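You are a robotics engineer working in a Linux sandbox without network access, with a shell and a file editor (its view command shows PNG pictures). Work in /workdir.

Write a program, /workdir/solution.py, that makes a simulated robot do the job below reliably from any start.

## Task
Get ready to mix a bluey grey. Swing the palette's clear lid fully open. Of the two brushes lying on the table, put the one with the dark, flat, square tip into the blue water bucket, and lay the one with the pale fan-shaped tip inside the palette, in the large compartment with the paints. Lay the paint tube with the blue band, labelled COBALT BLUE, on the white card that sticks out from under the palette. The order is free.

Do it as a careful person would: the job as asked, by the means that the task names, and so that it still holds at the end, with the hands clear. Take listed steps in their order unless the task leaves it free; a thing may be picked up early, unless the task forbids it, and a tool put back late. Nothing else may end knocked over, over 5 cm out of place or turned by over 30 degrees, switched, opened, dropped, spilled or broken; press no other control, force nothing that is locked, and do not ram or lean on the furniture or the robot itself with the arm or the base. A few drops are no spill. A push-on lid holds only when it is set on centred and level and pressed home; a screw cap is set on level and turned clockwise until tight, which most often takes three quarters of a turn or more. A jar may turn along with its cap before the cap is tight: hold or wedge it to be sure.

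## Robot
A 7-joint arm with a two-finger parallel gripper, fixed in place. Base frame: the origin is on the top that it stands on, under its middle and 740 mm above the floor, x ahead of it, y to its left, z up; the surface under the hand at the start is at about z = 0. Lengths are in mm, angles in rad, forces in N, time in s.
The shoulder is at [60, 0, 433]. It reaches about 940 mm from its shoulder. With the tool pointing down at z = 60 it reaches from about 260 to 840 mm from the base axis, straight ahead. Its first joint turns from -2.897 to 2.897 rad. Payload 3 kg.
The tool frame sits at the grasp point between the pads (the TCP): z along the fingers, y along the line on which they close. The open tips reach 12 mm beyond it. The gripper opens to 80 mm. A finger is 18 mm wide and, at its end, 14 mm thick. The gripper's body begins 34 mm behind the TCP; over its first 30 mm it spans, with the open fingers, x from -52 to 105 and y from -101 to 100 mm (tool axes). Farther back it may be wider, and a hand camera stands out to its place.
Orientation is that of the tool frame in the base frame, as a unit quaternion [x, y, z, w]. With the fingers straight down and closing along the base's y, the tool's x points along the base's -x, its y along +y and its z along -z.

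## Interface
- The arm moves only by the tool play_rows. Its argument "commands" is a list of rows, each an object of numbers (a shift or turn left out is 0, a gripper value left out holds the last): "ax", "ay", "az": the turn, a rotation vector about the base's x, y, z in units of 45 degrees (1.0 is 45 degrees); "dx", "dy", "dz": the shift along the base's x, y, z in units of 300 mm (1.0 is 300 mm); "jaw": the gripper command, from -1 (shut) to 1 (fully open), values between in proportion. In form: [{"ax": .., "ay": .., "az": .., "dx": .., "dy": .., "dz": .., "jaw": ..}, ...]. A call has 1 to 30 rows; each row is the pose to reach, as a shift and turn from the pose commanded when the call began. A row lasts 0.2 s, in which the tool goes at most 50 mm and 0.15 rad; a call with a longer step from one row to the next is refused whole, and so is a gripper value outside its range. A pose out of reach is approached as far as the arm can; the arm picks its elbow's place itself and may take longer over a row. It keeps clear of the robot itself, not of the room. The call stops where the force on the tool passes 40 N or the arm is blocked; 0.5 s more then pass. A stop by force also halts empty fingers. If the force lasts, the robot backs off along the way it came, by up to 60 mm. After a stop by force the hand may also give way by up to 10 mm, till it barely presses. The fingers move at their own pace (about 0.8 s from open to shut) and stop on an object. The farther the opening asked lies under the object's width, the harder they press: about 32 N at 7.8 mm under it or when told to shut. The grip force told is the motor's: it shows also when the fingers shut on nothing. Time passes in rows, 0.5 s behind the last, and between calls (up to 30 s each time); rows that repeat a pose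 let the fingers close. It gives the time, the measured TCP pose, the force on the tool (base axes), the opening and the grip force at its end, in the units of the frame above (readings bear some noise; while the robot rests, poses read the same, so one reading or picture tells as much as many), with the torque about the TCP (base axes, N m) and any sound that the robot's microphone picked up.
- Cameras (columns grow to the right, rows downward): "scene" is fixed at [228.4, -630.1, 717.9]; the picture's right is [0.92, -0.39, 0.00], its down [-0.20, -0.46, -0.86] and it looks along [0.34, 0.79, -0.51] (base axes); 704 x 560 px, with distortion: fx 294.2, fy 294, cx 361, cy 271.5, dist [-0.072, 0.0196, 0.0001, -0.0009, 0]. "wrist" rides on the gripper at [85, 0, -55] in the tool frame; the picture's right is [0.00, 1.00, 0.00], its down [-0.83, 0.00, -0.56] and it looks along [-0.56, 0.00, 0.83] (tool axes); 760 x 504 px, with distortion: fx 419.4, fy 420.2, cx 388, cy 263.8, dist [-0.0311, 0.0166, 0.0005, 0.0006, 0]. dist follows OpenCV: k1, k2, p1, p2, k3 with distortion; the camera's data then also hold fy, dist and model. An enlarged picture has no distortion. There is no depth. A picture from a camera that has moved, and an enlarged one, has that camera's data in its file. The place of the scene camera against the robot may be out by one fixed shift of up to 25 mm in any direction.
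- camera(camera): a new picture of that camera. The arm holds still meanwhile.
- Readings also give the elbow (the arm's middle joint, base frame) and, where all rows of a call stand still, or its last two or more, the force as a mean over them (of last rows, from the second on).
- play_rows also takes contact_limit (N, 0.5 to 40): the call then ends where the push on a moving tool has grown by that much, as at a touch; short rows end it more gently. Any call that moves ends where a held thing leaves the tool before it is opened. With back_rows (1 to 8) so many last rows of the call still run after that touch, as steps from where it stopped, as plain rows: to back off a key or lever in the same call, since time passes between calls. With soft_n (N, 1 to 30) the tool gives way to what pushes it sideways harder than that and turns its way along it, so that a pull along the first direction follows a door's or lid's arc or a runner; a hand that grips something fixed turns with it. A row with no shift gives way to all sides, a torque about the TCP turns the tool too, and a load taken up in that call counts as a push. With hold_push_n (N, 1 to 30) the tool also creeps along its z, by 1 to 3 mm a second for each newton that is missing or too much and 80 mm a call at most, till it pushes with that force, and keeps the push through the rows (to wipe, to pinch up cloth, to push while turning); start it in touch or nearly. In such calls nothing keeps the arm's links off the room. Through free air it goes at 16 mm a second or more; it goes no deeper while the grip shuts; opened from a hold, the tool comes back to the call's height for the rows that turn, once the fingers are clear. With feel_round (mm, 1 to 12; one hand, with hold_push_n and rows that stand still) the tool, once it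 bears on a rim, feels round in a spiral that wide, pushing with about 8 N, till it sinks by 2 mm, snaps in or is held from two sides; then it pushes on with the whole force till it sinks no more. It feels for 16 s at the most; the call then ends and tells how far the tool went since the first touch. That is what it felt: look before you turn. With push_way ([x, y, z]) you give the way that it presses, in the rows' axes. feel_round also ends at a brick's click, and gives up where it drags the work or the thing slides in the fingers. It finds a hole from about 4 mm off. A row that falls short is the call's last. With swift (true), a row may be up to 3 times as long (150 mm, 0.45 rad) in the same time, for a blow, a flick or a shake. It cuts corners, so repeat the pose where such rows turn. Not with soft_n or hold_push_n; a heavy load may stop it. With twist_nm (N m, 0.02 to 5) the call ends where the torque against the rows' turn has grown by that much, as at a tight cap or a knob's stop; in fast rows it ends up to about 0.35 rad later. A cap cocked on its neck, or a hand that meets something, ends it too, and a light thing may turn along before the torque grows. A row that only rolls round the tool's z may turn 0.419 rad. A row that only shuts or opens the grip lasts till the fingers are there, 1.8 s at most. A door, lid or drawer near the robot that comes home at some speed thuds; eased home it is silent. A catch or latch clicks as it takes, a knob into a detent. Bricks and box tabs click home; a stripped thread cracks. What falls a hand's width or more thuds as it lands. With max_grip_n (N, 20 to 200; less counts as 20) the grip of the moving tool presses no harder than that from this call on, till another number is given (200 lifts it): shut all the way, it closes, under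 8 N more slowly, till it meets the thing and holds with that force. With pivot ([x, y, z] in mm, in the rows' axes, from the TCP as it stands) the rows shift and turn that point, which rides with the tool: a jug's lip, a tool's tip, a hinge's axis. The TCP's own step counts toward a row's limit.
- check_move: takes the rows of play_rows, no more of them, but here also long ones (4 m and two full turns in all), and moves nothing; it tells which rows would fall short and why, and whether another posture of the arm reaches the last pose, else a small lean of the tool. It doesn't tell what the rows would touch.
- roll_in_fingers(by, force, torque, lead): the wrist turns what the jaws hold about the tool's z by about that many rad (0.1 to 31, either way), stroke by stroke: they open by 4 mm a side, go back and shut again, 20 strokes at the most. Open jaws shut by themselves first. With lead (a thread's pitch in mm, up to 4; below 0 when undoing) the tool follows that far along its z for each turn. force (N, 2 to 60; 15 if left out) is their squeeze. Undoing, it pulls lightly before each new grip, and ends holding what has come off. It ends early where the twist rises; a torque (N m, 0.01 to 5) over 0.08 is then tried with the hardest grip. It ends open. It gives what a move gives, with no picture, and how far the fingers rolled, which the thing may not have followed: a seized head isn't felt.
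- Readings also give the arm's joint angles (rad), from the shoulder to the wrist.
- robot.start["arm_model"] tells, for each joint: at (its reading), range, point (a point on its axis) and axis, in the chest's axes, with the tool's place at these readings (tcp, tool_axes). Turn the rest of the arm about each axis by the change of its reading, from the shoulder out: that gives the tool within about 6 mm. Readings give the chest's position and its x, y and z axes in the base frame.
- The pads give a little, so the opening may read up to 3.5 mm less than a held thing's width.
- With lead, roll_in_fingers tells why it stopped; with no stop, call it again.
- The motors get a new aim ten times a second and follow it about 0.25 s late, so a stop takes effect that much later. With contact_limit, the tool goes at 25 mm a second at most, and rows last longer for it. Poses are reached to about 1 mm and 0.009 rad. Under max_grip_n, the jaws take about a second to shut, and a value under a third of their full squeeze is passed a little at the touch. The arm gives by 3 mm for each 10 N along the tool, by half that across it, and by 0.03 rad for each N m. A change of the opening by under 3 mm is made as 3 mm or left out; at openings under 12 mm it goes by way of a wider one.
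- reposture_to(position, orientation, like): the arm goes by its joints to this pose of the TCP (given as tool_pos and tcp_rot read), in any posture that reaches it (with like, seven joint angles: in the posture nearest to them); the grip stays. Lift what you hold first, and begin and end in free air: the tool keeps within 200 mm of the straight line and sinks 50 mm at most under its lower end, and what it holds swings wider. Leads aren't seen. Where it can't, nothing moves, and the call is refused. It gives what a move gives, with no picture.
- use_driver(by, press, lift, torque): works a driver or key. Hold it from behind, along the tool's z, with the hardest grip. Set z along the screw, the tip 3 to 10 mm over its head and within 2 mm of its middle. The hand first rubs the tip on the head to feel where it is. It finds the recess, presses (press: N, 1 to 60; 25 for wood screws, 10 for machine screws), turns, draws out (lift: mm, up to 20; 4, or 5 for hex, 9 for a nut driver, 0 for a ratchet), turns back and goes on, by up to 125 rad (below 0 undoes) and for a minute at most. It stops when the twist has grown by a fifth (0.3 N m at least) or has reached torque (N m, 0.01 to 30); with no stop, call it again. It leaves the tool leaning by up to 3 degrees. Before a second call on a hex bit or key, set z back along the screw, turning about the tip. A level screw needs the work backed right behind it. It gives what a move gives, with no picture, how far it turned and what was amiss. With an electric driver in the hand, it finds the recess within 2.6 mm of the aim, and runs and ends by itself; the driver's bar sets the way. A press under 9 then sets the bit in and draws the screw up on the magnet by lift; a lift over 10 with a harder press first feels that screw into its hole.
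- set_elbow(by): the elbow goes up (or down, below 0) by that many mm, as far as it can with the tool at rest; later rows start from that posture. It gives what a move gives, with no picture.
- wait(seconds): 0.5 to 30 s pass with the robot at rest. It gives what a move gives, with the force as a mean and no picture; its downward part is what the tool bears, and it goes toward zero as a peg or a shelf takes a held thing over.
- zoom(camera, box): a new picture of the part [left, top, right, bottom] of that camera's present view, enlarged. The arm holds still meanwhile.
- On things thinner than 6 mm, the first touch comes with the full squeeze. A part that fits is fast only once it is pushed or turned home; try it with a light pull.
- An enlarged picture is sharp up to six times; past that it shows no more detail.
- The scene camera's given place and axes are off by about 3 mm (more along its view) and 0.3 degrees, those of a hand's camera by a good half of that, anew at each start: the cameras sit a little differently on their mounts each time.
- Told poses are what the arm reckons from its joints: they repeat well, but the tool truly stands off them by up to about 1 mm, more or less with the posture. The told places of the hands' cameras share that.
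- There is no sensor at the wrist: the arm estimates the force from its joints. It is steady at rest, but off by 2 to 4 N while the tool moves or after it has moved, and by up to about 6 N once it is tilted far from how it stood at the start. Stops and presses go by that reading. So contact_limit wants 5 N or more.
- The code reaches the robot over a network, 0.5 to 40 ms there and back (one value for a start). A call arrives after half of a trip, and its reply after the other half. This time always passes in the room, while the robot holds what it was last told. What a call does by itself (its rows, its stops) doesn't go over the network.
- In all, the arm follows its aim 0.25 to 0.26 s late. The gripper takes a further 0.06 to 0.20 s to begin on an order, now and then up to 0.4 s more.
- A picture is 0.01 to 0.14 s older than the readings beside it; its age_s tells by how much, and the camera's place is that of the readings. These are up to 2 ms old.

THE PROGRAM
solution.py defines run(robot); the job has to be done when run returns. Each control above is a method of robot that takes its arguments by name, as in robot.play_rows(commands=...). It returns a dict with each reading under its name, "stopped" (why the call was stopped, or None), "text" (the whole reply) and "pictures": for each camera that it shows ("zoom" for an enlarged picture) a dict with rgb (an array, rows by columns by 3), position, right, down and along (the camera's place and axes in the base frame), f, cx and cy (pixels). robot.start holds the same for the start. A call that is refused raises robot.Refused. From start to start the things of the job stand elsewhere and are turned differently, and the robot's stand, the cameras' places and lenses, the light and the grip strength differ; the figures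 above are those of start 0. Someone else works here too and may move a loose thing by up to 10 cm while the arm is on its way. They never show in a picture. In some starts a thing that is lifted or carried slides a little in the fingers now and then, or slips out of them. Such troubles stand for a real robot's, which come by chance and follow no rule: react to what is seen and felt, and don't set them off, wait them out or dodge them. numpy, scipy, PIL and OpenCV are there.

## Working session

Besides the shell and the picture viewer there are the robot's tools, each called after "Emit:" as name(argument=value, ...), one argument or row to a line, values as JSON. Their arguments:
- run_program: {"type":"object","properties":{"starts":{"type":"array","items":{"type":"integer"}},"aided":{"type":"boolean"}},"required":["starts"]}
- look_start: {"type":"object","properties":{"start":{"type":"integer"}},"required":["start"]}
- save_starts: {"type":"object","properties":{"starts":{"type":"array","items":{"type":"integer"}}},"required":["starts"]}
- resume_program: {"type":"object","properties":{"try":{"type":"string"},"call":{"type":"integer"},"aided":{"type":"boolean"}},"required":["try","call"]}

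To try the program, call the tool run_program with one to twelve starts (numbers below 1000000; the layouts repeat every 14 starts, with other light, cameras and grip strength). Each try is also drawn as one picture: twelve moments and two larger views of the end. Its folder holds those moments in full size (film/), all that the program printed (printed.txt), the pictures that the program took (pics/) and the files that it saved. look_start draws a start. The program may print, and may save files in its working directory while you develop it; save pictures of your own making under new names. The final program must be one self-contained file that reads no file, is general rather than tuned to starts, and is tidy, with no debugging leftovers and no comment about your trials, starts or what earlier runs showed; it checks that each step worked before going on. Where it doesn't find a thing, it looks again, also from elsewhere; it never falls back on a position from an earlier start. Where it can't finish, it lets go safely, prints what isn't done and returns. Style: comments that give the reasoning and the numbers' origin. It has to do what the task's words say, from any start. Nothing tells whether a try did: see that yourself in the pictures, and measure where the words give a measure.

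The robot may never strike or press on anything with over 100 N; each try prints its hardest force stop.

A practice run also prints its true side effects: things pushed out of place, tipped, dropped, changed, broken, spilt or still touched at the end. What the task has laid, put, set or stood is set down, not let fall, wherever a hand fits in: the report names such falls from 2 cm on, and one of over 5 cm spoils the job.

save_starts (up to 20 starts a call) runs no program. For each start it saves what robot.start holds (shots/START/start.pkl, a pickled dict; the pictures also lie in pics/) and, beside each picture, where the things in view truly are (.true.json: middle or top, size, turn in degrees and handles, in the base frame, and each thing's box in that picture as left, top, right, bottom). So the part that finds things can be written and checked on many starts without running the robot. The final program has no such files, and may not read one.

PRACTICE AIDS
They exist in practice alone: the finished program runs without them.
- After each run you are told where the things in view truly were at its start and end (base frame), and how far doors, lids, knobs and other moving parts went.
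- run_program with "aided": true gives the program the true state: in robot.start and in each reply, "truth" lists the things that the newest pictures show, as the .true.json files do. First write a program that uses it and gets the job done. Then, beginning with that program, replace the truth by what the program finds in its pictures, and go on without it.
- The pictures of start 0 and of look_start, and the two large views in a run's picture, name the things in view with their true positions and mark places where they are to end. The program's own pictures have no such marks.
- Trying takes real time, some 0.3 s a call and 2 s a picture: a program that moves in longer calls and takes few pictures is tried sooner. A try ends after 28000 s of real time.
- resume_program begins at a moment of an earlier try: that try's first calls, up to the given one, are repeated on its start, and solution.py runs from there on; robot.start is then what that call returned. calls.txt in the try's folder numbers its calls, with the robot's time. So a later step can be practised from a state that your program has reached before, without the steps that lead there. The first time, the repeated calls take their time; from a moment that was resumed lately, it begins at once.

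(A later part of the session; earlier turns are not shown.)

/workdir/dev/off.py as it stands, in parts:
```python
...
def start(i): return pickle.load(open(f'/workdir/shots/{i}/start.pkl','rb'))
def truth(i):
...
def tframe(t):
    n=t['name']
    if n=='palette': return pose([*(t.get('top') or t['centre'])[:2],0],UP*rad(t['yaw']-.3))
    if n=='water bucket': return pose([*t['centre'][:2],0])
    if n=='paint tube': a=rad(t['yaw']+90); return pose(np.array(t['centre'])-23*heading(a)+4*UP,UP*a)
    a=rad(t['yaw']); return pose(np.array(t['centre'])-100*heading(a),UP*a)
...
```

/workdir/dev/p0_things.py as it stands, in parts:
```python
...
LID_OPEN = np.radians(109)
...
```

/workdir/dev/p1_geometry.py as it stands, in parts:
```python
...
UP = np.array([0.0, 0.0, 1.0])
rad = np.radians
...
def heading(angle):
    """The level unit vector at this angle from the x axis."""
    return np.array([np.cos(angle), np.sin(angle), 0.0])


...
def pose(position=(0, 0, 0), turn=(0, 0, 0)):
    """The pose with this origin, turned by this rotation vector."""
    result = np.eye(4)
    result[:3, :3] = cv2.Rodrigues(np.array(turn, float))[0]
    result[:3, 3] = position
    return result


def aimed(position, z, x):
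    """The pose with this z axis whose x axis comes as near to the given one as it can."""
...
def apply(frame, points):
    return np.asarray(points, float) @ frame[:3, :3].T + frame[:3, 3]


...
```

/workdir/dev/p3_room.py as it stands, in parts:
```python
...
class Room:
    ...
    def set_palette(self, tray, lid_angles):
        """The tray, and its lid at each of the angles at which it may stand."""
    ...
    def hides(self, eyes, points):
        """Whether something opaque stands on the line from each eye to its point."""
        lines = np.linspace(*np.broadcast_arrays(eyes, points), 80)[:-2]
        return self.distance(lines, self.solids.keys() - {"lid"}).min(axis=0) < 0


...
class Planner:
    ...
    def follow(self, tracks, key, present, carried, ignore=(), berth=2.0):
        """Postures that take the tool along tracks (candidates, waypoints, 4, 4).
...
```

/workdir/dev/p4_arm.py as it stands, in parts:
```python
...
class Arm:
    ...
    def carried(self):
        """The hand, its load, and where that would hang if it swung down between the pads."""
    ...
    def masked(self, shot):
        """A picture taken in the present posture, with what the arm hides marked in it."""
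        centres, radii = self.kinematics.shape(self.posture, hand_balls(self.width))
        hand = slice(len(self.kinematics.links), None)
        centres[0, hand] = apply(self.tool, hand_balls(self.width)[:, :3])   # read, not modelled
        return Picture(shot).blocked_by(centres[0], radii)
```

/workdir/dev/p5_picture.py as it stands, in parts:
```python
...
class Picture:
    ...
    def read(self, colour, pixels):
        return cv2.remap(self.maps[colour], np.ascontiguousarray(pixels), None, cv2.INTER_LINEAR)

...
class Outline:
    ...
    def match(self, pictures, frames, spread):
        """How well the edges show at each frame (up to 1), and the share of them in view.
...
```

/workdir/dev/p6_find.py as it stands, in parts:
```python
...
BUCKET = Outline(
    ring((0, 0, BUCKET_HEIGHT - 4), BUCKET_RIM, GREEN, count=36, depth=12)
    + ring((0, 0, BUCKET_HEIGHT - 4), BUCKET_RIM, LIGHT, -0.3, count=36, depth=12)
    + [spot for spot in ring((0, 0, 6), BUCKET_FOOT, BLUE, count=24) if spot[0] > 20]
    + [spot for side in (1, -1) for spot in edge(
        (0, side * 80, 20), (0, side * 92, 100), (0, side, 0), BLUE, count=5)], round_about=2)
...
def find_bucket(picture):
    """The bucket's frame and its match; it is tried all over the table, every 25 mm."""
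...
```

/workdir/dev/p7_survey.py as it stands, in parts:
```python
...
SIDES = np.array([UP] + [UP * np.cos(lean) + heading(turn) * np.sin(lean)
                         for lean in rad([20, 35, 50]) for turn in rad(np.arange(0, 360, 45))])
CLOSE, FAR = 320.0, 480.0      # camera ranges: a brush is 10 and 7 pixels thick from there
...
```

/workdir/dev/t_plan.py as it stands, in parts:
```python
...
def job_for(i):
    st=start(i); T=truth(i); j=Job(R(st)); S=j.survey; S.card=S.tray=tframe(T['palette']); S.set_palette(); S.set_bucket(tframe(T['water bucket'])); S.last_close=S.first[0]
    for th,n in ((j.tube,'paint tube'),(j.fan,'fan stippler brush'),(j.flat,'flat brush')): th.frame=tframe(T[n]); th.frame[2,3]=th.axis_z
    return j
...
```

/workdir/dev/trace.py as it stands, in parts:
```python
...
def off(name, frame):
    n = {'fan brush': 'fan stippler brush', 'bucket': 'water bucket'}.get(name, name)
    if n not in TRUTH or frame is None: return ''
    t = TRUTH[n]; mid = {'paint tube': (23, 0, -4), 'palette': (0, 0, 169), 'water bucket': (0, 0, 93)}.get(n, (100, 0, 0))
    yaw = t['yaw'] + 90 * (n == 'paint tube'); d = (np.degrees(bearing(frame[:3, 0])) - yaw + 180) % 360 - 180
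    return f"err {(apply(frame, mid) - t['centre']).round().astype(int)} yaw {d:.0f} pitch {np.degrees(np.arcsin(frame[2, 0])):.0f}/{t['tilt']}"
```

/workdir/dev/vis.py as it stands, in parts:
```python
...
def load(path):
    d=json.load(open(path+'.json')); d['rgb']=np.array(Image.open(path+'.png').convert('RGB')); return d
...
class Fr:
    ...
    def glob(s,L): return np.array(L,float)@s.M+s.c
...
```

Emit:
run_program(
  starts=[0,1],
  aided=true,
)

```text
start 0: the program ran to its end; ended at 447 s after 198 calls; force stops 0; side effects: none; picture: runs/016_start0/film.png
truly, at the start (base frame, mm): palette lid middle [587.0, -8.0, 197.0], turned to 0.3 degrees (shut 0.0, open 109.0); flat brush middle [613.0, -454.0, 5.0], turned -56.0 degrees; water bucket middle [798.0, -251.0, 93.0], turned -124.0 degrees; fan stippler brush middle [250.0, -115.0, 4.0], turned 7.0 degrees; palette top [588.0, -6.0, 158.0], turned -130.0 degrees; paint tube middle [230.0, 194.0, 8.0], turned -135.0 degrees; test board middle [560.0, 13.0, 151.0], turned -130.0 degrees
truly, at the end (base frame, mm): palette lid middle [705.0, 132.0, 265.0], turned to 109.0 degrees (shut 0.0, open 109.0); flat brush middle [613.0, -454.0, 5.0], turned -56.0 degrees; water bucket middle [798.0, -251.0, 93.0], turned -124.0 degrees; fan stippler brush middle [569.0, 1.0, 164.0], turned -43.0 degrees; palette top [588.0, -6.0, 158.0], turned -130.0 degrees; paint tube middle [432.0, 118.0, 161.0], turned -41.0 degrees; test board middle [560.0, 13.0, 151.0], turned -130.0 degrees; paint rag middle [370.0, 417.0, 2.0], its own corners [[351.0, 570.0, 1.0], [222.0, 395.0, 1.0], [392.0, 267.0, 1.0], [522.0, 433.0, 1.0]], 99% lying open; mop brush middle [639.0, 533.0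, 92.0], turned 14.0 degrees; hog bristle brush middle [642.0, 523.0, 92.0], turned 16.0 degrees; brush pot middle [622.0, 523.0, 58.0], turned -135.0 degrees; tube cap middle [395.0, 77.0, 168.0], turned -41.0 degrees; hair dryer middle [194.0, 710.0, 38.0], turned -135.0 degrees
truly, parts that move: palette lid turns from 0 (shut) to 109 (open) degrees: 0.3 at the start, 0.3 to 109 on the way, 109 at the end; upper paint drawer slides from 0 (shut) to 155 (open) mm: 0 at the start, 0 to 0 on the way, 0 at the end; easel frame turns from 0 (shut) to 7 (open) degrees: 0 at the start, 0 to 0 on the way, 0 at the end; lower paint drawer slides from 0 (shut) to 155 (open) mm: 0 at the start, 0 to 0 on the way, 0 at the end; bucket handle turns from -36 (shut) to 100 (open) degrees: -36 at the start, -36 to -36 on the way, -36 at the end; water mister trigger turns from 0 (shut) to 20 (open) degrees: -0 at the start, -0 to -0 on the way, -0 at the end
Not done: laying the fan brush in the palette, as it was not found.
Not done: putting the flat brush into the bucket, as the bucket was not found.

start 1: the program ran to its end; ended at 414 s after 194 calls; force stops 0; side effects: none; picture: runs/016_start1/film.png
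truly, at the start (base frame, mm): palette lid middle [622.0, -43.0, 197.0], turned to 0.3 degrees (shut 0.0, open 109.0); flat brush middle [519.0, -379.0, 5.0], turned 119.0 degrees; water bucket middle [878.0, -218.0, 93.0], turned -139.0 degrees; fan stippler brush middle [155.0, -175.0, 4.0], turned -116.0 degrees; palette top [624.0, -41.0, 158.0], turned -130.0 degrees; paint tube middle [265.0, 159.0, 8.0], turned -135.0 degrees; test board middle [595.0, -22.0, 151.0], turned -130.0 degrees; easel frame middle [900.0, 61.0, 537.0], turned to 0.0 degrees (shut 0.0, open 7.0); palette middle [624.0, -41.0, 169.0], turned -130.0 degrees; canvas middle [892.0, 38.0, 638.0], turned -130.0 degrees; rigger brush middle [720.0, -137.0, 187.0], turned 50.0 degrees; upper paint drawer middle [583.0, -39.0, 95.0], slid to 0.0 (shut 0.0, open 155.0)
truly, at the end (base frame, mm): palette lid middle [739.0, 98.0, 265.0], turned to 109.0 degrees (shut 0.0, open 109.0); flat brush middle [519.0, -379.0, 5.0], turned 119.0 degrees; water bucket middle [878.0, -218.0, 93.0], turned -139.0 degrees; fan stippler brush middle [615.0, -38.0, 162.0], turned 145.0 degrees; palette top [622.0, -39.0, 158.0], turned -130.0 degrees; paint tube middle [458.0, 79.0, 161.0], turned 139.0 degrees; test board middle [595.0, -22.0, 151.0], turned -130.0 degrees; tube cap middle [495.0, 120.0, 168.0], turned 139.0 degrees; paint rag middle [405.0, 382.0, 2.0], its own corners [[387.0, 535.0, 1.0], [257.0, 360.0, 1.0], [428.0, 231.0, 1.0], [557.0, 397.0, 1.0]], 99% lying open; mop brush middle [674.0, 497.0, 92.0], turned 14.0 degrees; hog bristle brush middle [677.0, 488.0, 92.0], turned 16.0 degrees; brush pot middle [657.0, 488.0, 58.0], turned -135.0 degrees; hair dryer middle [229.0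, 675.0, 38.0], turned -135.0 degrees
truly, parts that move: palette lid turns from 0 (shut) to 109 (open) degrees: 0.3 at the start, 0.3 to 109 on the way, 109 at the end; easel frame turns from 0 (shut) to 7 (open) degrees: 0 at the start, 0 to 0 on the way, 0 at the end; upper paint drawer slides from 0 (shut) to 155 (open) mm: 0 at the start, 0 to 0 on the way, 0 at the end; lower paint drawer slides from 0 (shut) to 155 (open) mm: 0 at the start, 0 to 0 on the way, 0 at the end; bucket handle turns from -36 (shut) to 100 (open) degrees: -36 at the start, -36 to -36 on the way, -36 at the end; water mister trigger turns from 0 (shut) to 20 (open) degrees: -0 at the start, -0 to -0 on the way, -0 at the end
Not done: laying the fan brush in the palette, as it was not found.
Not done: putting the flat brush into the bucket, as the bucket was not found.
```

```bash
cd /workdir; cut -c1-170 runs/016_start0/log.txt; echo; cut -c1-170 runs/016_start1/log.txt; ls runs/016_start0/pics | head -80 | tr '\n' ' '
```

```text
4.0 tray 0.56 1.0 err [0 1 0] yaw -0 pitch 0/0
4.0 card 0.81 0.84 err [0 0 0] yaw -1 pitch 0/0
4.0 lid (0, 0) 0.88
31.1 tray 0.64 1.0 err [-1  0  0] yaw -0 pitch 0/0
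31.1 card 0.88 0.92 err [-1  0  0] yaw -1 pitch 0/0
37.4 found paint tube 0.83 err [0 1 0] yaw 2 pitch 4/82
37.4 bring paint tube (19, np.float64(3.57), np.float64(1.53))
47.4 confirm 0.71 0.8 [-3.  1.  0.] err [0 1 0] yaw 2 pitch 0/82
49.1 shut paint tube -0.4 27.5 15.4
56.0 tray 0.19 0.35 err [-1  3  0] yaw -1 pitch 0/0
56.0 card 0.39 0.73 err [2 3 0] yaw -0 pitch 0/0
61.4 lowered 0.1 err [ 0  0 -1] yaw 1 pitch -0/82
69.9 found paint tube 0.56 err [-3  2  3] yaw 3 pitch 4/82
74.7 found fan brush 0.74 err [-4  0  1] yaw -1 pitch 2/0
74.7 bring fan brush (0, np.float64(3.7), np.float64(0.9))
91.6 confirm 0.61 0.64 [0. 1. 0.] err [-4  0  0] yaw -1 pitch 0/0
92.8 shut fan brush -0.5 7.6 32.2
97.6 hold 0.45 0.49 16 kept err [-4 -1  0] yaw 0 pitch -0/1 seen err [4 1 0] yaw 0 pitch 9/1
105.3 hold 0.42 0.45 5 kept err [-3  2  0] yaw -0 pitch 0/0 seen err [-1  2  4] yaw -0 pitch -1/0
105.3 tray 0.37 0.71 err [2 0 0] yaw -0 pitch 0/0
105.3 card 0.45 0.67 err [0 0 0] yaw -1 pitch 0/0
110.8 lowered 0.2 err [-3  3  0] yaw 0 pitch 0/1
118.4 not found fan brush [np.float64(0.41), np.float64(0.3)] err [-4  0  5] yaw 2 pitch 0/13
149.6 LOST lay_fan it was not found
166.3 bucket 0.05 0.53 err [-285  233    0] yaw 124 pitch 0/0
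180.9 bucket 0.05 0.96 err [-536  183    0] yaw 124 pitch 0/0
185.7 bucket 0.09 0.48 err [-846  532    0] yaw 124 pitch 0/0
188.1 bucket 0.1 0.92 err [-529  729    0] yaw 124 pitch 0/0
188.1 SETBACK dip_flat the bucket was not found
201.5 bucket 0.04 0.75 err [-243  573    0] yaw 124 pitch 0/0
217.2 bucket 0.05 1.0 err [-534  181    0] yaw 124 pitch 0/0
221.2 bucket 0.09 0.48 err [-846  533    0] yaw 124 pitch 0/0
223.7 bucket 0.09 0.92 err [-528  730    0] yaw 124 pitch 0/0
223.7 SETBACK dip_flat the bucket was not found
237.1 bucket 0.03 0.74 err [-187  339    0] yaw 124 pitch 0/0
252.5 bucket 0.05 0.96 err [-536  182    0] yaw 124 pitch 0/0
257.2 bucket 0.08 0.72 err [-750  603    0] yaw 124 pitch 0/0
259.7 bucket 0.08 0.9 err [-530  729    0] yaw 124 pitch 0/0
259.7 SETBACK dip_flat the bucket was not found
273.1 bucket 0.05 0.51 err [-479  337    0] yaw 124 pitch 0/0
291.0 bucket 0.04 0.96 err [-535  183    0] yaw 124 pitch 0/0
295.8 bucket 0.09 0.48 err [-846  532    0] yaw 124 pitch 0/0
298.2 bucket 0.07 0.66 err [-670  686    0] yaw 124 pitch 0/0
298.2 SETBACK dip_flat the bucket was not found
311.9 bucket 0.05 0.96 err [-191  571    0] yaw 124 pitch 0/0
327.2 bucket 0.04 0.98 err [-536  182    0] yaw 124 pitch 0/0
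332.0 bucket 0.07 0.48 err [-843  515    0] yaw 124 pitch 0/0
334.5 bucket 0.08 0.66 err [-669  687    0] yaw 124 pitch 0/0
334.5 SETBACK dip_flat the bucket was not found
347.7 bucket 0.05 0.74 err [-184  341    0] yaw 124 pitch 0/0
365.4 bucket 0.05 0.64 err [-522  300    0] yaw 124 pitch 0/0
369.4 bucket 0.08 0.72 err [-750  604    0] yaw 124 pitch 0/0
371.8 bucket 0.07 0.66 err [-669  687    0] yaw 124 pitch 0/0
371.8 SETBACK dip_flat the bucket was not found
385.3 bucket 0.06 0.59 err [-204  233    0] yaw 124 pitch 0/0
401.7 bucket 0.04 0.98 err [-536  182    0] yaw 124 pitch 0/0
405.7 bucket 0.1 0.48 err [-847  533    0] yaw 124 pitch 0/0
408.2 bucket 0.08 0.66 err [-669  687    0] yaw 124 pitch 0/0
408.2 SETBACK dip_flat the bucket was not found
421.0 bucket 0.05 0.53 err [-285  232    0] yaw 124 pitch 0/0
435.1 bucket 0.04 0.28 err [-255  355    0] yaw 124 pitch 0/0
439.2 bucket 0.09 0.48 err [-849  534    0] yaw 124 pitch 0/0
441.6 bucket 0.08 0.66 err [-669  687    0] yaw 124 pitch 0/0
441.6 SETBACK dip_flat the bucket was not found

3.0 tray 0.46 1.0 err [-2  0  0] yaw -0 pitch 0/0
3.0 card 0.91 0.98 err [-3 -1  0] yaw -1 pitch 0/0
3.0 lid (0, 0) 0.8
26.6 tray 0.49 1.0 err [-1  2  0] yaw -0 pitch 0/0
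26.6 card 0.79 0.92 err [-4  1  0] yaw -1 pitch 0/0
32.6 found paint tube 0.79 err [-1  1 -3] yaw 1 pitch -1/82
32.6 bring paint tube (0, np.float64(2.42), np.float64(1.37))
42.6 confirm 0.55 0.76 [ 4. -3.  0.] err [-1  1  0] yaw 1 pitch 0/82
44.4 shut paint tube 0.7 26.0 19.4
51.8 tray 0.18 0.34 err [0 2 0] yaw -2 pitch 0/0
51.8 card 0.28 0.45 err [-10  17   0] yaw -3 pitch 0/0
57.1 lowered 0.2 err [3 1 0] yaw 0 pitch 0/83
65.3 found paint tube 0.57 err [-1  1  5] yaw -5 pitch 5/82
73.1 found fan brush 0.68 err [-1  0 -1] yaw -0 pitch -0/0
73.1 bring fan brush (28, np.float64(2.94), np.float64(1.01))
86.5 confirm 0.42 0.64 [3. 2. 0.] err [-1  0  0] yaw -0 pitch 0/0
87.7 shut fan brush -0.8 6.7 40.3
90.5 hold 0.36 0.45 31 kept err [1 0 0] yaw -0 pitch 0/1 seen err [ -6 -10  -3] yaw 0 pitch 17/1
100.7 hold 0.35 0.43 33 kept err [-7  6 -6] yaw -0 pitch -0/17 seen err [-1  0  2] yaw -1 pitch -17/17
100.7 tray 0.32 0.72 err [-1  2  0] yaw -1 pitch 0/0
100.7 card 0.33 0.33 err [  4 -17   0] yaw -1 pitch 0/0
107.2 lowered 2.3 err [-8  7  0] yaw -0 pitch 0/6
116.8 not found fan brush [] err [-13   5   9] yaw -5 pitch 0/0
141.1 LOST lay_fan it was not found
168.1 bucket 0.09 0.72 err [-796  534    0] yaw 139 pitch 0/0
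170.5 bucket 0.09 0.92 err [-574  660    0] yaw 139 pitch 0/0
170.5 SETBACK dip_flat the bucket was not found
182.6 bucket 0.06 0.59 err [-489  276    0] yaw 139 pitch 0/0
197.2 bucket 0.06 0.51 err [-374  222    0] yaw 139 pitch 0/0
201.8 bucket 0.08 0.53 err [-868  445    0] yaw 139 pitch 0/0
204.2 bucket 0.08 0.66 err [-715  617    0] yaw 139 pitch 0/0
204.2 SETBACK dip_flat the bucket was not found
216.4 bucket 0.07 0.59 err [-490  277    0] yaw 139 pitch 0/0
230.7 bucket 0.06 0.44 err [-375  223    0] yaw 139 pitch 0/0
234.9 bucket 0.08 1.0 err [-721  444    0] yaw 139 pitch 0/0
237.3 bucket 0.08 0.66 err [-715  617    0] yaw 139 pitch 0/0
237.3 SETBACK dip_flat the bucket was not found
248.9 bucket 0.06 0.59 err [-489  276    0] yaw 139 pitch 0/0
263.5 bucket 0.05 0.44 err [-376  223    0] yaw 139 pitch 0/0
267.5 bucket 0.08 0.74 err [-796  534    0] yaw 139 pitch 0/0
269.9 bucket 0.08 0.66 err [-715  617    0] yaw 139 pitch 0/0
269.9 SETBACK dip_flat the bucket was not found
281.6 bucket 0.07 0.59 err [-489  278    0] yaw 139 pitch 0/0
298.9 bucket 0.06 0.43 err [-374  223    0] yaw 139 pitch 0/0
303.5 bucket 0.08 0.72 err [-797  534    0] yaw 139 pitch 0/0
305.9 bucket 0.08 0.66 err [-715  617    0] yaw 139 pitch 0/0
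305.9 SETBACK dip_flat the bucket was not found
317.4 bucket 0.07 0.59 err [-490  277    0] yaw 139 pitch 0/0
332.9 bucket 0.05 0.42 err [-376  222    0] yaw 139 pitch 0/0
336.7 bucket 0.08 0.72 err [-796  534    0] yaw 139 pitch 0/0
339.1 bucket 0.08 0.66 err [-714  618    0] yaw 139 pitch 0/0
339.1 SETBACK dip_flat the bucket was not found
350.6 bucket 0.06 0.59 err [-489  275    0] yaw 139 pitch 0/0
366.9 bucket 0.05 0.42 err [-375  222    0] yaw 139 pitch 0/0
371.5 bucket 0.07 1.0 err [-720  443    0] yaw 139 pitch 0/0
373.9 bucket 0.08 0.66 err [-715  617    0] yaw 139 pitch 0/0
373.9 SETBACK dip_flat the bucket was not found
384.9 bucket 0.06 0.59 err [-489  277    0] yaw 139 pitch 0/0
401.0 bucket 0.05 0.44 err [-374  223    0] yaw 139 pitch 0/0
405.6 bucket 0.1 0.48 err [-892  463    0] yaw 139 pitch 0/0
407.9 bucket 0.08 0.66 err [-715  617    0] yaw 139 pitch 0/0
407.9 SETBACK dip_flat the bucket was not found
000_scene.json 000_scene.png 000_wrist.json 000_wrist.png 003_wrist.json 003_wrist.png 021_wrist.json 021_wrist.png 025_wrist.json 025_wrist.png 027_wrist.json 027_wrist.png 036_wrist.json 036_wrist.png 041_wrist.json 041_wrist.png 044_wrist.json 044_wrist.png 045_wrist.json 045_wrist.png 054_wrist.json 054_wrist.png 056_wrist.json 056_wrist.png 059_wrist.json 059_wrist.png 061_wrist.json 061_wrist.png 073_wrist.json 073_wrist.png 078_wrist.json 078_wrist.png 085_wrist.json 085_wrist.png 086_wrist.json 086_wrist.png 095_wrist.json 095_wrist.png 097_wrist.json 097_wrist.png 100_wrist.json 100_wrist.png 101_scene.json 101_scene.png 104_wrist.json 104_wrist.png 110_wrist.json 110_wrist.png 115_wrist.json 115_wrist.png 118_wrist.json 118_wrist.png 121_wrist.json 121_wrist.png 124_wrist.json 124_wrist.png 129_wrist.json 129_wrist.png 132_wrist.json 132_wrist.png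 135_wrist.json 135_wrist.png 139_wrist.json 139_wrist.png 144_wrist.json 144_wrist.png 147_wrist.json 147_wrist.png 149_wrist.json 149_wrist.png 153_wrist.json 153_wrist.png 158_wrist.json 158_wrist.png 161_wrist.json 161_wrist.png 163_wrist.json 163_wrist.png 167_wrist.json 167_wrist.png 
```

```bash
cd /workdir; cat dev/mont.py; P=runs/016_start0/pics; Q=runs/016_start1/pics; python3 dev/mont.py tmp/m.png 2 1.0 $P/054_wrist.png $P/056_wrist.png $P/059_wrist.png $P/095_wrist.png; ls $P | wc -l; ls $Q | grep png | tr '\n' ' '
```

```text
import sys,numpy as np
from PIL import Image
# usage: mont.py out cols scale files...
out,cols,scale=sys.argv[1],int(sys.argv[2]),float(sys.argv[3])
ims=[Image.open(f).convert('RGB') for f in sys.argv[4:]]
ims=[i.resize((int(i.width*scale),int(i.height*scale)),Image.LANCZOS) for i in ims]
W=max(i.width for i in ims);H=max(i.height for i in ims)
o=Image.new('RGB',(W*cols,H*((len(ims)+cols-1)//cols)))
for k,i in enumerate(ims): o.paste(i,((k%cols)*W,(k//cols)*H))
o.save(out)
118
000_scene.png 000_wrist.png 002_wrist.png 019_wrist.png 022_wrist.png 025_wrist.png 033_wrist.png 038_wrist.png 043_wrist.png 044_wrist.png 053_wrist.png 055_wrist.png 059_wrist.png 062_wrist.png 074_wrist.png 078_wrist.png 087_wrist.png 088_wrist.png 099_wrist.png 101_wrist.png 104_wrist.png 105_scene.png 107_wrist.png 110_wrist.png 113_wrist.png 117_wrist.png 121_wrist.png 124_wrist.png 127_wrist.png 129_wrist.png 133_wrist.png 138_wrist.png 141_wrist.png 144_wrist.png 148_wrist.png 153_wrist.png 156_wrist.png 158_wrist.png 162_wrist.png 167_wrist.png 170_wrist.png 172_wrist.png 176_wrist.png 182_wrist.png 185_wrist.png 187_wrist.png 191_wrist.png 197_wrist.png 200_wrist.png 202_wrist.png 206_wrist.png 210_wrist.png 214_wrist.png 216_wrist.png 219_wrist.png 224_wrist.png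 227_wrist.png 229_wrist.png 
```

```bash
cd /workdir; P=runs/016_start0/pics; Q=runs/016_start1/pics; python3 dev/mont.py tmp/m.png 2 1.0 $P/095_wrist.png $P/097_wrist.png $Q/099_wrist.png $Q/101_wrist.png
```

```text
(no output)
```

View /workdir/tmp/m.png

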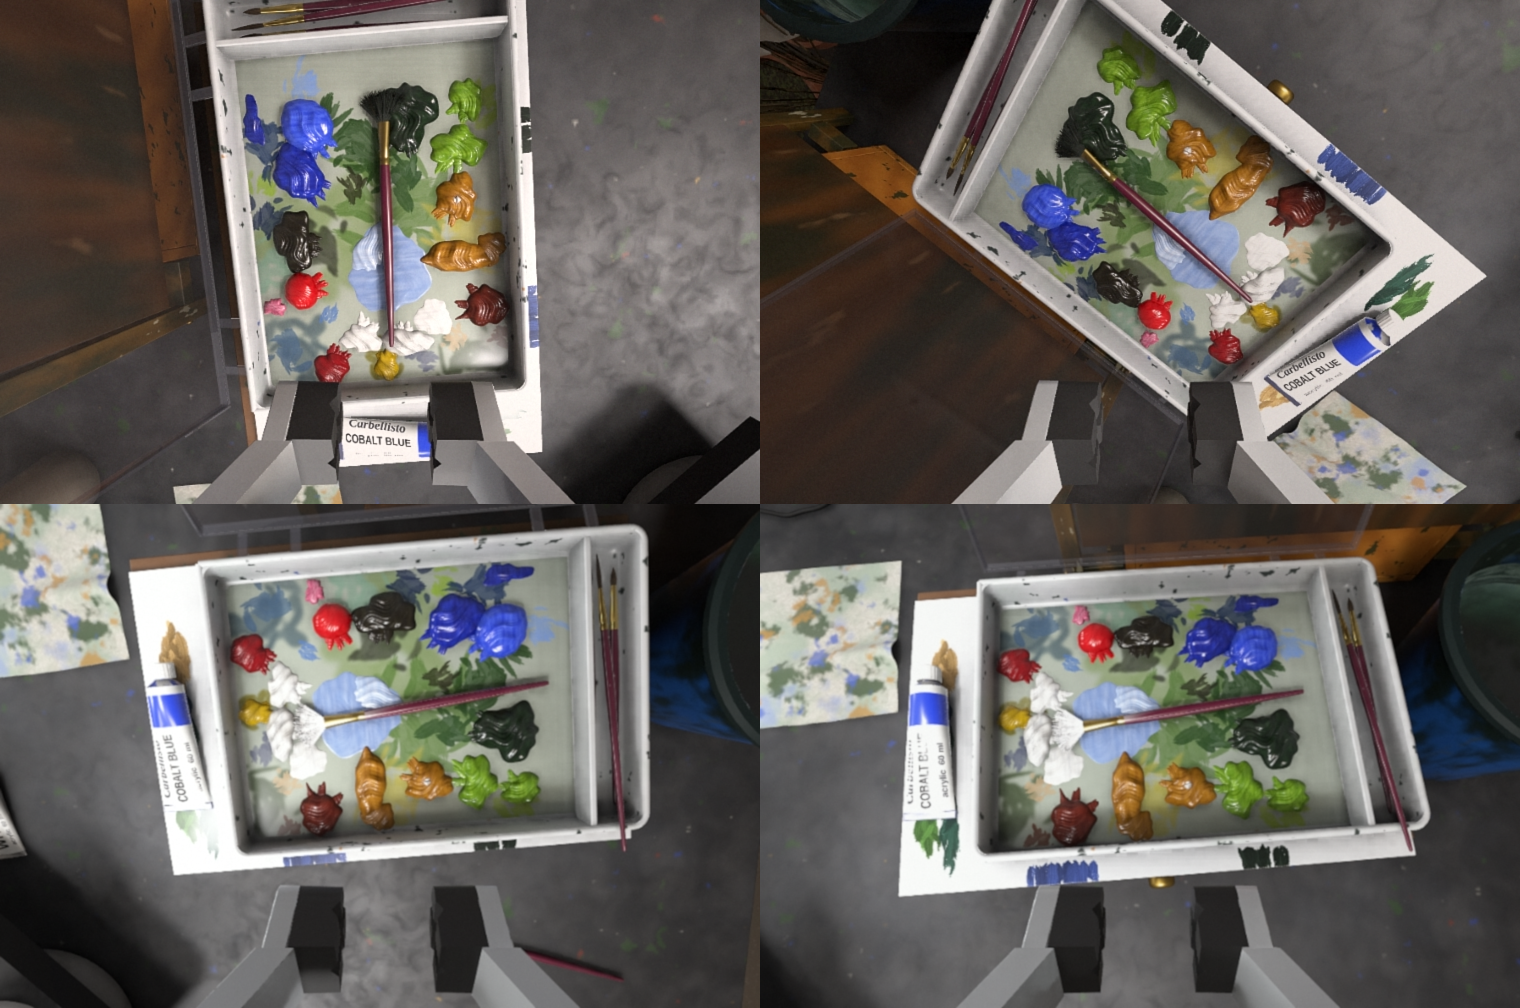

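```bash
cd /workdir; cat > dev/kept.py <<'E'
exec(open('/workdir/dev/off.py').read())
def kept(run):
    K=pickle.load(open(f'/workdir/runs/{run}/kept.pkl','rb'))
    fs=[f for f in sorted(glob.glob(f'/workdir/runs/{run}/pics/*.png')) if not os.path.basename(f).startswith('000')]
    for k,f in zip(K,fs):
        k['file']=f; k['shot']['rgb']=np.array(Image.open(f).convert('RGB'))
    return K
def tool_of(k):
    T=pose(k['reading']['tool_pos']); T[:3,:3]=Rotation.from_quat(k['reading']['tcp_rot']).as_matrix(); return T
E
cat > tmp/a.py <<'E'
exec(open('/workdir/dev/kept.py').read())
for r in ['016_start0','016_start1']:
    K=kept(r); print([(os.path.basename(k['file'])[:3],k['time'],k['held']) for k in K[:18]])
E
python3 tmp/a.py; cat dev/t_starts.py
```

```text
[('003', 4.0, False), ('021', 31.1, False), ('025', 35.8, False), ('027', 37.4, False), ('036', 47.4, False), ('041', 52.0, True), ('044', 56.0, True), ('045', 56.0, True), ('054', 68.4, False), ('056', 69.9, False), ('059', 72.5, False), ('061', 74.7, False), ('073', 91.6, False), ('078', 97.6, True), ('085', 105.3, True), ('086', 105.3, True), ('095', 116.7, False), ('097', 118.4, False)]
[('002', 3.0, False), ('019', 26.6, False), ('022', 31.0, False), ('025', 32.6, False), ('033', 42.6, False), ('038', 47.2, True), ('043', 51.8, True), ('044', 51.8, True), ('053', 63.7, False), ('055', 65.3, False), ('059', 69.9, False), ('062', 73.1, False), ('074', 86.5, False), ('078', 90.5, True), ('087', 100.7, True), ('088', 100.7, True), ('099', 114.9, False), ('101', 116.8, False)]
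exec(open('/workdir/dev/off.py').read())
from collections import defaultdict
R=defaultdict(list)
for i in range(54):
    st=start(i); TT=truth(i); K=Kinematics(st); c,r=K.shape(st['joint angles'],hand_balls(80))
    for cam in ('scene','wrist'):
        p=Picture(st['pictures'][cam]).blocked_by(c[0],r); tol=45 if cam=='scene' else 15
        for n,O in (('water bucket',BUCKET),('paint tube',TUBE),('fan stippler brush',FAN),('flat brush',FLAT)):
            T=tframe(TT[n]); t0=time.time(); v0=O.match([p],T,2)[1][0]
            if O is BUCKET: res=[find_bucket(p)]
            elif O is TUBE: res=O.search([p],tube_guesses(p,0),level(6,.15),(7,5,3,2,1.5))
            else: res=O.search([p],brush_guesses(p,0),(6,3,0,0,0,.05),(6,4,3,2,1.5,1.5))
            ok=False
            for F,m,v in res:
                if F is None: continue
                e=err(F,T,O.middle); good=np.abs(e[:2]).max()<tol and (O is BUCKET or abs(e[3])<12)
                other=O in (FAN,FLAT) and np.abs(err(F,tframe(TT['flat brush' if O is FAN else 'fan stippler brush']),O.middle)[[0,1,3]]).max()<tol
                pal=paleness(p,F) if O in (FAN,FLAT) else None
                if good and not ok: R[n,cam,'hit'].append((m,v,*np.abs(e[[0,1,3]]),np.nan if pal is None else pal,i)); ok=True
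                elif not good and not other: R[n,cam,'false'].append((m,v,i))
            if not ok and v0>.8: R[n,cam,'miss'].append(i)
            R[n,cam,'t'].append(time.time()-t0)
for n in ('water bucket','paint tube','fan stippler brush','flat brush'):
  for cam in ('scene','wrist'):
    h=np.array(R[n,cam,'hit']); h=h[h[:,1]>.8]; f=np.array(sorted(R[n,cam,"false"])[::-1][:4]).reshape(-1,3)
    print(n[:5],cam,len(h),'match',np.percentile(h[:,0],[0,10,50]),'err',h[:,2:5].max(0),'pale',np.nanpercentile(h[:,5],[0,5,95,100]) if 'brush' in n else '','miss',R[n,cam,'miss'],'false',f[:,0],f[:,2].astype(int),f't{np.mean(R[n,cam,"t"]):.2f}')
```

```bash
cd /workdir; cat > tmp/a.py <<'E'
exec(open('/workdir/dev/kept.py').read())
class R: pass
ims=[]
for i in range(28):
    st=start(i); r=R(); r.start=st; arm=Arm(r); TT=truth(i); T=tframe(TT['water bucket'])
    out=[]
    for cam in ('wrist','scene'):
        p=arm.masked(st['pictures'][cam]); F,m,v=find_bucket(p)
        m0,v0=BUCKET.match([p],T,4)
        out.append(f"{cam} {m:.2f} v{v:.2f} err {err(F,T)[:2] if F is not None else None} true m {m0[0]:.2f} v {v0[0]:.2f}")
    print(i,*out,sep=' | ')
E
python3 tmp/a.py;  P=runs/016_start0/pics; Q=runs/016_start1/pics; python3 dev/mont.py tmp/m.png 2 1.0 $P/078_wrist.png $P/085_wrist.png $Q/078_wrist.png $Q/087_wrist.png
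```

```text
0 | wrist 0.39 v1.00 err [-6.4 -0.5] true m 0.29 v 1.00 | scene 0.43 v1.00 err [-8.9 21.6] true m 0.04 v 1.00
1 | wrist 0.28 v0.90 err [-9.8  0.9] true m 0.17 v 0.88 | scene 0.41 v1.00 err [-10.2   9.2] true m 0.12 v 1.00
2 | wrist 0.33 v1.00 err [-11.5  -4.3] true m 0.19 v 1.00 | scene 0.39 v1.00 err [-14.1  -2.4] true m 0.23 v 1.00
3 | wrist 0.13 v0.59 err [-10.8  16.8] true m 0.04 v 0.56 | scene 0.35 v0.92 err [-6.2 -0.3] true m 0.21 v 0.90
4 | wrist 0.31 v1.00 err [ 3.6 -0.5] true m 0.29 v 1.00 | scene 0.36 v1.00 err [-14.4   8.7] true m 0.05 v 1.00
5 | wrist 0.08 v1.00 err [472.8 821. ] true m 0.00 v 0.00 | scene 0.45 v1.00 err [  2.  -16.9] true m 0.11 v 1.00
6 | wrist 0.25 v0.94 err [-13.7   5.7] true m 0.19 v 0.92 | scene 0.35 v1.00 err [ 5.1 -3. ] true m 0.27 v 1.00
7 | wrist 0.36 v1.00 err [8.9 1.3] true m 0.19 v 1.00 | scene 0.32 v1.00 err [12.4  5.5] true m 0.22 v 1.00
8 | wrist 0.29 v0.94 err [-8.3  7.9] true m 0.16 v 0.92 | scene 0.32 v1.00 err [-3.5  6.4] true m 0.17 v 1.00
9 | wrist 0.28 v0.86 err [-6.7  8.1] true m 0.18 v 0.84 | scene 0.36 v1.00 err [ 1.3 12.4] true m 0.02 v 1.00
10 | wrist 0.23 v0.70 err [-6.1 13.5] true m 0.08 v 0.74 | scene 0.35 v1.00 err [ 14.3 -15.2] true m 0.14 v 1.00
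11 | wrist 0.22 v0.82 err [-7.1  3.5] true m 0.14 v 0.80 | scene 0.29 v1.00 err [ 38.3 -20.5] true m 0.12 v 1.00
12 | wrist 0.28 v0.88 err [ 2.  -3.9] true m 0.22 v 0.88 | scene 0.44 v1.00 err [-4.4 -9.1] true m 0.18 v 1.00
13 | wrist 0.06 v0.56 err [-520.3 -137.3] true m 0.00 v 0.00 | scene 0.37 v1.00 err [ 18.9 -15.2] true m 0.01 v 1.00
14 | wrist 0.36 v1.00 err [-0.8  1.9] true m 0.33 v 1.00 | scene 0.41 v1.00 err [ 3.2 -4.5] true m 0.25 v 1.00
15 | wrist 0.24 v1.00 err [-5.4 -0.2] true m 0.21 v 1.00 | scene 0.41 v1.00 err [-4.9 16.6] true m 0.05 v 1.00
16 | wrist 0.39 v1.00 err [ 7.3 -3.7] true m 0.20 v 1.00 | scene 0.37 v1.00 err [9.1 5. ] true m 0.23 v 1.00
17 | wrist 0.09 v1.00 err [-17.7 348.1] true m 0.00 v 0.20 | scene 0.35 v1.00 err [16.2 -5.4] true m 0.15 v 1.00
18 | wrist 0.28 v1.00 err [-11.9   1.2] true m 0.16 v 0.98 | scene 0.41 v1.00 err [-2.7 -4.8] true m 0.32 v 1.00
19 | wrist 0.32 v0.92 err [-1.8  1.6] true m 0.29 v 0.92 | scene 0.36 v1.00 err [13.4  5.3] true m 0.14 v 1.00
20 | wrist 0.30 v1.00 err [-3.8 -0.7] true m 0.30 v 1.00 | scene 0.41 v1.00 err [-9.3 17.3] true m 0.05 v 1.00
21 | wrist 0.38 v1.00 err [1.2 1.2] true m 0.37 v 1.00 | scene 0.35 v1.00 err [-11.7   7.5] true m 0.06 v 1.00
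22 | wrist 0.35 v1.00 err [-4.7 -1.6] true m 0.30 v 1.00 | scene 0.39 v1.00 err [-8.4  2. ] true m 0.29 v 1.00
23 | wrist 0.10 v1.00 err [363.8 788.6] true m 0.01 v 0.21 | scene 0.30 v0.94 err [5.3 5.8] true m 0.16 v 0.90
24 | wrist 0.13 v0.82 err [-23.8  20.7] true m 0.15 v 0.78 | scene 0.35 v1.00 err [-15.4 -13.9] true m -0.01 v 1.00
25 | wrist 0.13 v0.74 err [-43.2  10.2] true m 0.07 v 0.64 | scene 0.34 v1.00 err [19.5  5.5] true m 0.17 v 1.00
26 | wrist 0.39 v1.00 err [-9.5 -0.2] true m 0.30 v 1.00 | scene 0.36 v1.00 err [24.9 -7.3] true m 0.19 v 1.00
27 | wrist 0.06 v0.32 err [-612.4 -196.7] true m 0.00 v 0.00 | scene 0.35 v1.00 err [ 9.3 17.4] true m 0.01 v 1.00
```

View /workdir/tmp/m.png

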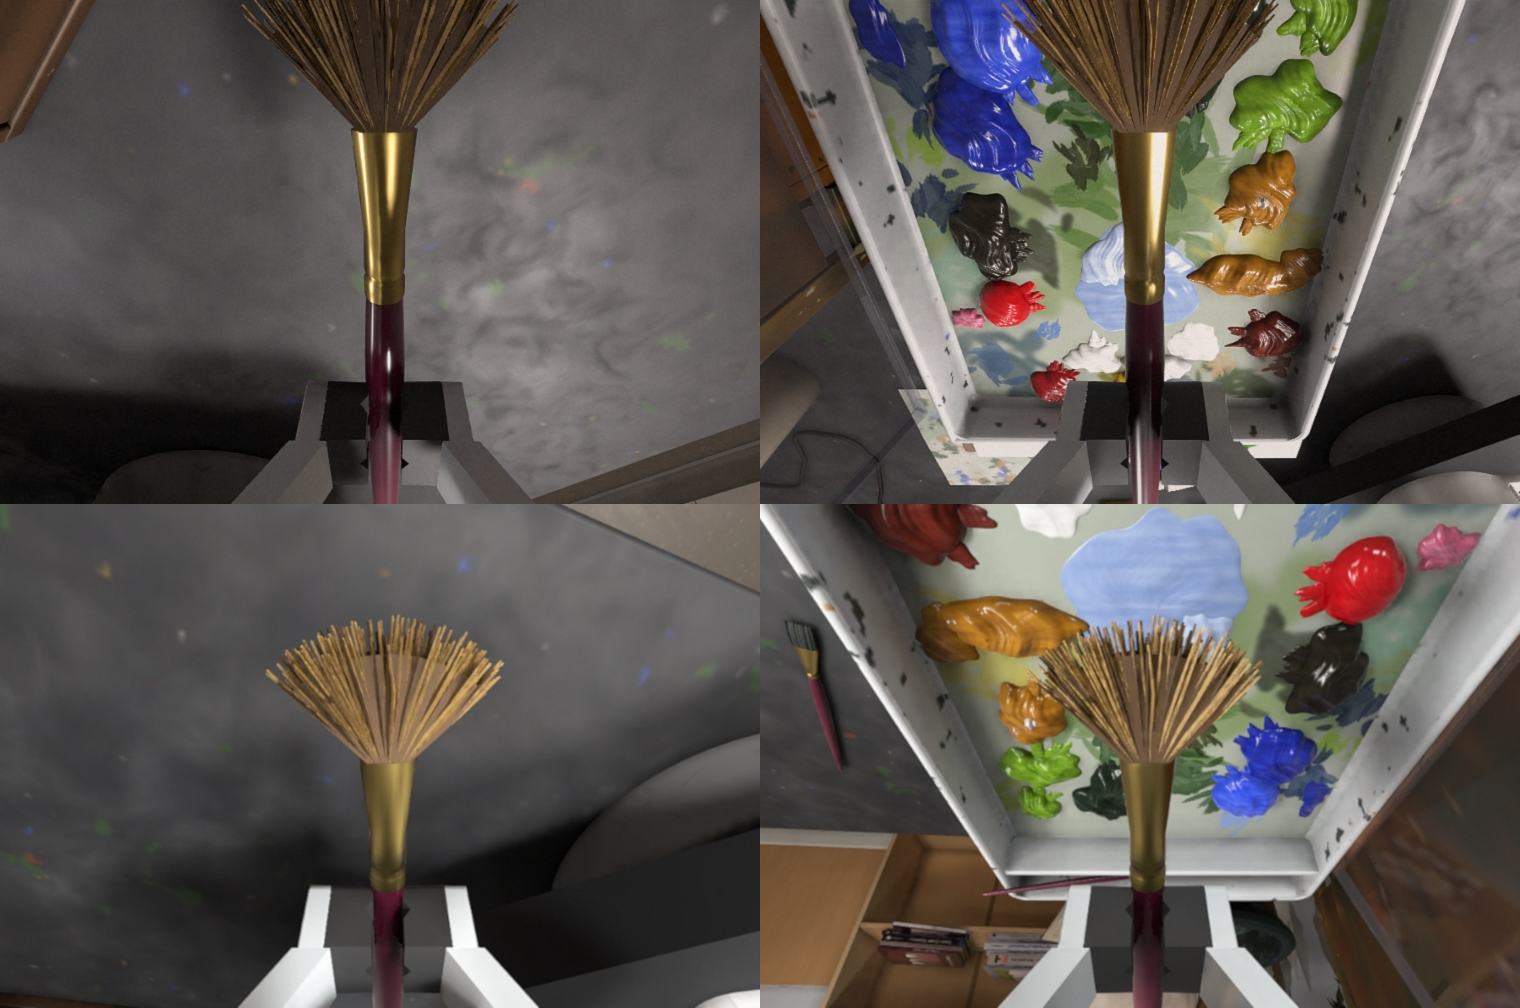

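```bash
cd /workdir; sed -n 100,125p runs/016_start0/calls.txt | cut -c1-150; cat > tmp/a.py <<'E'
exec(open('/workdir/dev/kept.py').read())
exec(open('/workdir/dev/t_plan.py').read().split('for i in')[0].split('\n',1)[1])
E
cat dev/t_plan.py
```

```text
100 166.3 s reposture_to
101 166.3 s camera
102 177.0 s reposture_to
103 179.3 s reposture_to
104 180.9 s reposture_to
105 180.9 s camera
106 183.9 s reposture_to
107 185.7 s reposture_to
108 185.7 s camera
109 188.1 s reposture_to
110 188.2 s camera
111 193.9 s play_rows
112 201.5 s reposture_to
113 201.5 s camera
114 213.0 s reposture_to
115 215.1 s reposture_to
116 217.2 s reposture_to
117 217.2 s camera
118 219.4 s reposture_to
119 221.2 s reposture_to
120 221.2 s camera
121 223.7 s reposture_to
122 223.7 s camera
123 229.4 s play_rows
124 237.1 s reposture_to
125 237.2 s camera
exec(open('/workdir/dev/off.py').read())
class R:
    def __init__(s,st): s.start=st
def job_for(i):
    st=start(i); T=truth(i); j=Job(R(st)); S=j.survey; S.card=S.tray=tframe(T['palette']); S.set_palette(); S.set_bucket(tframe(T['water bucket'])); S.last_close=S.first[0]
    for th,n in ((j.tube,'paint tube'),(j.fan,'fan stippler brush'),(j.flat,'flat brush')): th.frame=tframe(T[n]); th.frame[2,3]=th.axis_z
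    return j
if __name__=='__main__':
  for i in range(14):
    j=job_for(i); H=j.handling; t0=time.time(); H.in_the_way=lambda *a:0
    ways = [(yaw, slide) for yaw in (0, 15, -15, 30, -30, 40) for slide in (0, -60, 60)]
    pl=H.plans([j.lid_track(rad(y),s) for y,s in ways],[abs(y)/40+abs(s)/200 for y,s in ways],hand_balls(0),key=1,ignore=('lid','tray'))
    s=f'{i} lid {ways[pl[0].index] if pl else None}'
    j.survey.lid_angle=LID_OPEN; j.survey.set_palette()
    for th,G,P in ((j.tube,TUBE_GRASPS,j.tube_plans),(j.fan,FAN_GRASPS,j.fan_plans),(j.flat,FLAT_GRASPS,j.flat_plans)):
        picks=H.pick_plans(th,th.frame,G); s+=f' | {th.name[:4]} {len(picks)}'
        for p in picks[:2]:
            q=P(np.linalg.inv(G[p.index].tool)); s+=f' [{p.index}:{p.cost:.1f}+{q[0].cost if q else np.nan:.1f}]'
    print(s,f'{time.time()-t0:.1f}s')
```

```bash
cd /workdir; cat > tmp/a.py <<'E'
__name__='x'
exec(open('/workdir/dev/t_plan.py').read())
for i in range(14):
    j=job_for(i); S=j.survey; S.lid_angle=LID_OPEN; S.set_palette(); arm=j.arm
    point=S.bucket[:3,3]+150*UP; distance=FAR
    sides = SIDES[~S.room.hides(point + distance * SIDES, point)]
    to_tool = pose(turn=(rad(-7), 0, 0)) @ np.linalg.inv(S.mount)
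    views = [[aimed(point + distance * side, -side, heading(spin)) @ to_tool] for side in sides for spin in rad(np.arange(0, 360, 45))]
    t0=time.time(); index, postures, cost = S.planner.follow(views, 0, arm.posture, arm.carried(), berth=35)
    print(i,len(sides),len(index),round(time.time()-t0,1), S.bucket[:2,3].round(), apply(np.linalg.inv(S.card),S.bucket[:3,3]).round())
E
python3 tmp/a.py;  P=runs/016_start0/pics; ls $P | grep png | sed -n 20,32p | tr '\n' ' '; python3 dev/mont.py tmp/m.png 3 0.6 $P/11[58]_wrist.png $P/12[149]_wrist.png $P/132_wrist.png
```

```text
0 21 173 0.3 [ 798. -251.] [ 51. 319.   0.]
1 19 112 0.2 [ 878. -218.] [-29. 308.   0.]
2 19 118 0.3 [ 882. -201.] [-45. 300.   0.]
3 19 120 0.3 [ 481. -766.] [-45. 300.   0.]
4 19 116 0.3 [ 882. -201.] [-45. 300.   0.]
5 22 150 0.3 [ 342. -774.] [ 95. 296.   0.]
6 19 113 0.3 [ 882. -201.] [-45. 300.   0.]
7 19 127 0.3 [ 846. -166.] [-45. 300.   0.]
8 22 142 0.3 [ 819. -281.] [ 57. 304.   0.]
9 20 112 0.3 [ 444. -782.] [ -6. 314.   0.]
10 19 79 0.3 [ 481. -866.] [-45. 300.   0.]
11 19 40 0.3 [1094. -413.] [-45. 300.   0.]
12 19 112 0.3 [ 891. -215.] [-40. 316.   0.]
13 16 103 0.2 [727. 518.] [-80. 315.   0.]
097_wrist.png 100_wrist.png 101_scene.png 104_wrist.png 110_wrist.png 115_wrist.png 118_wrist.png 121_wrist.png 124_wrist.png 129_wrist.png 132_wrist.png 135_wrist.png 139_wrist.png 
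```

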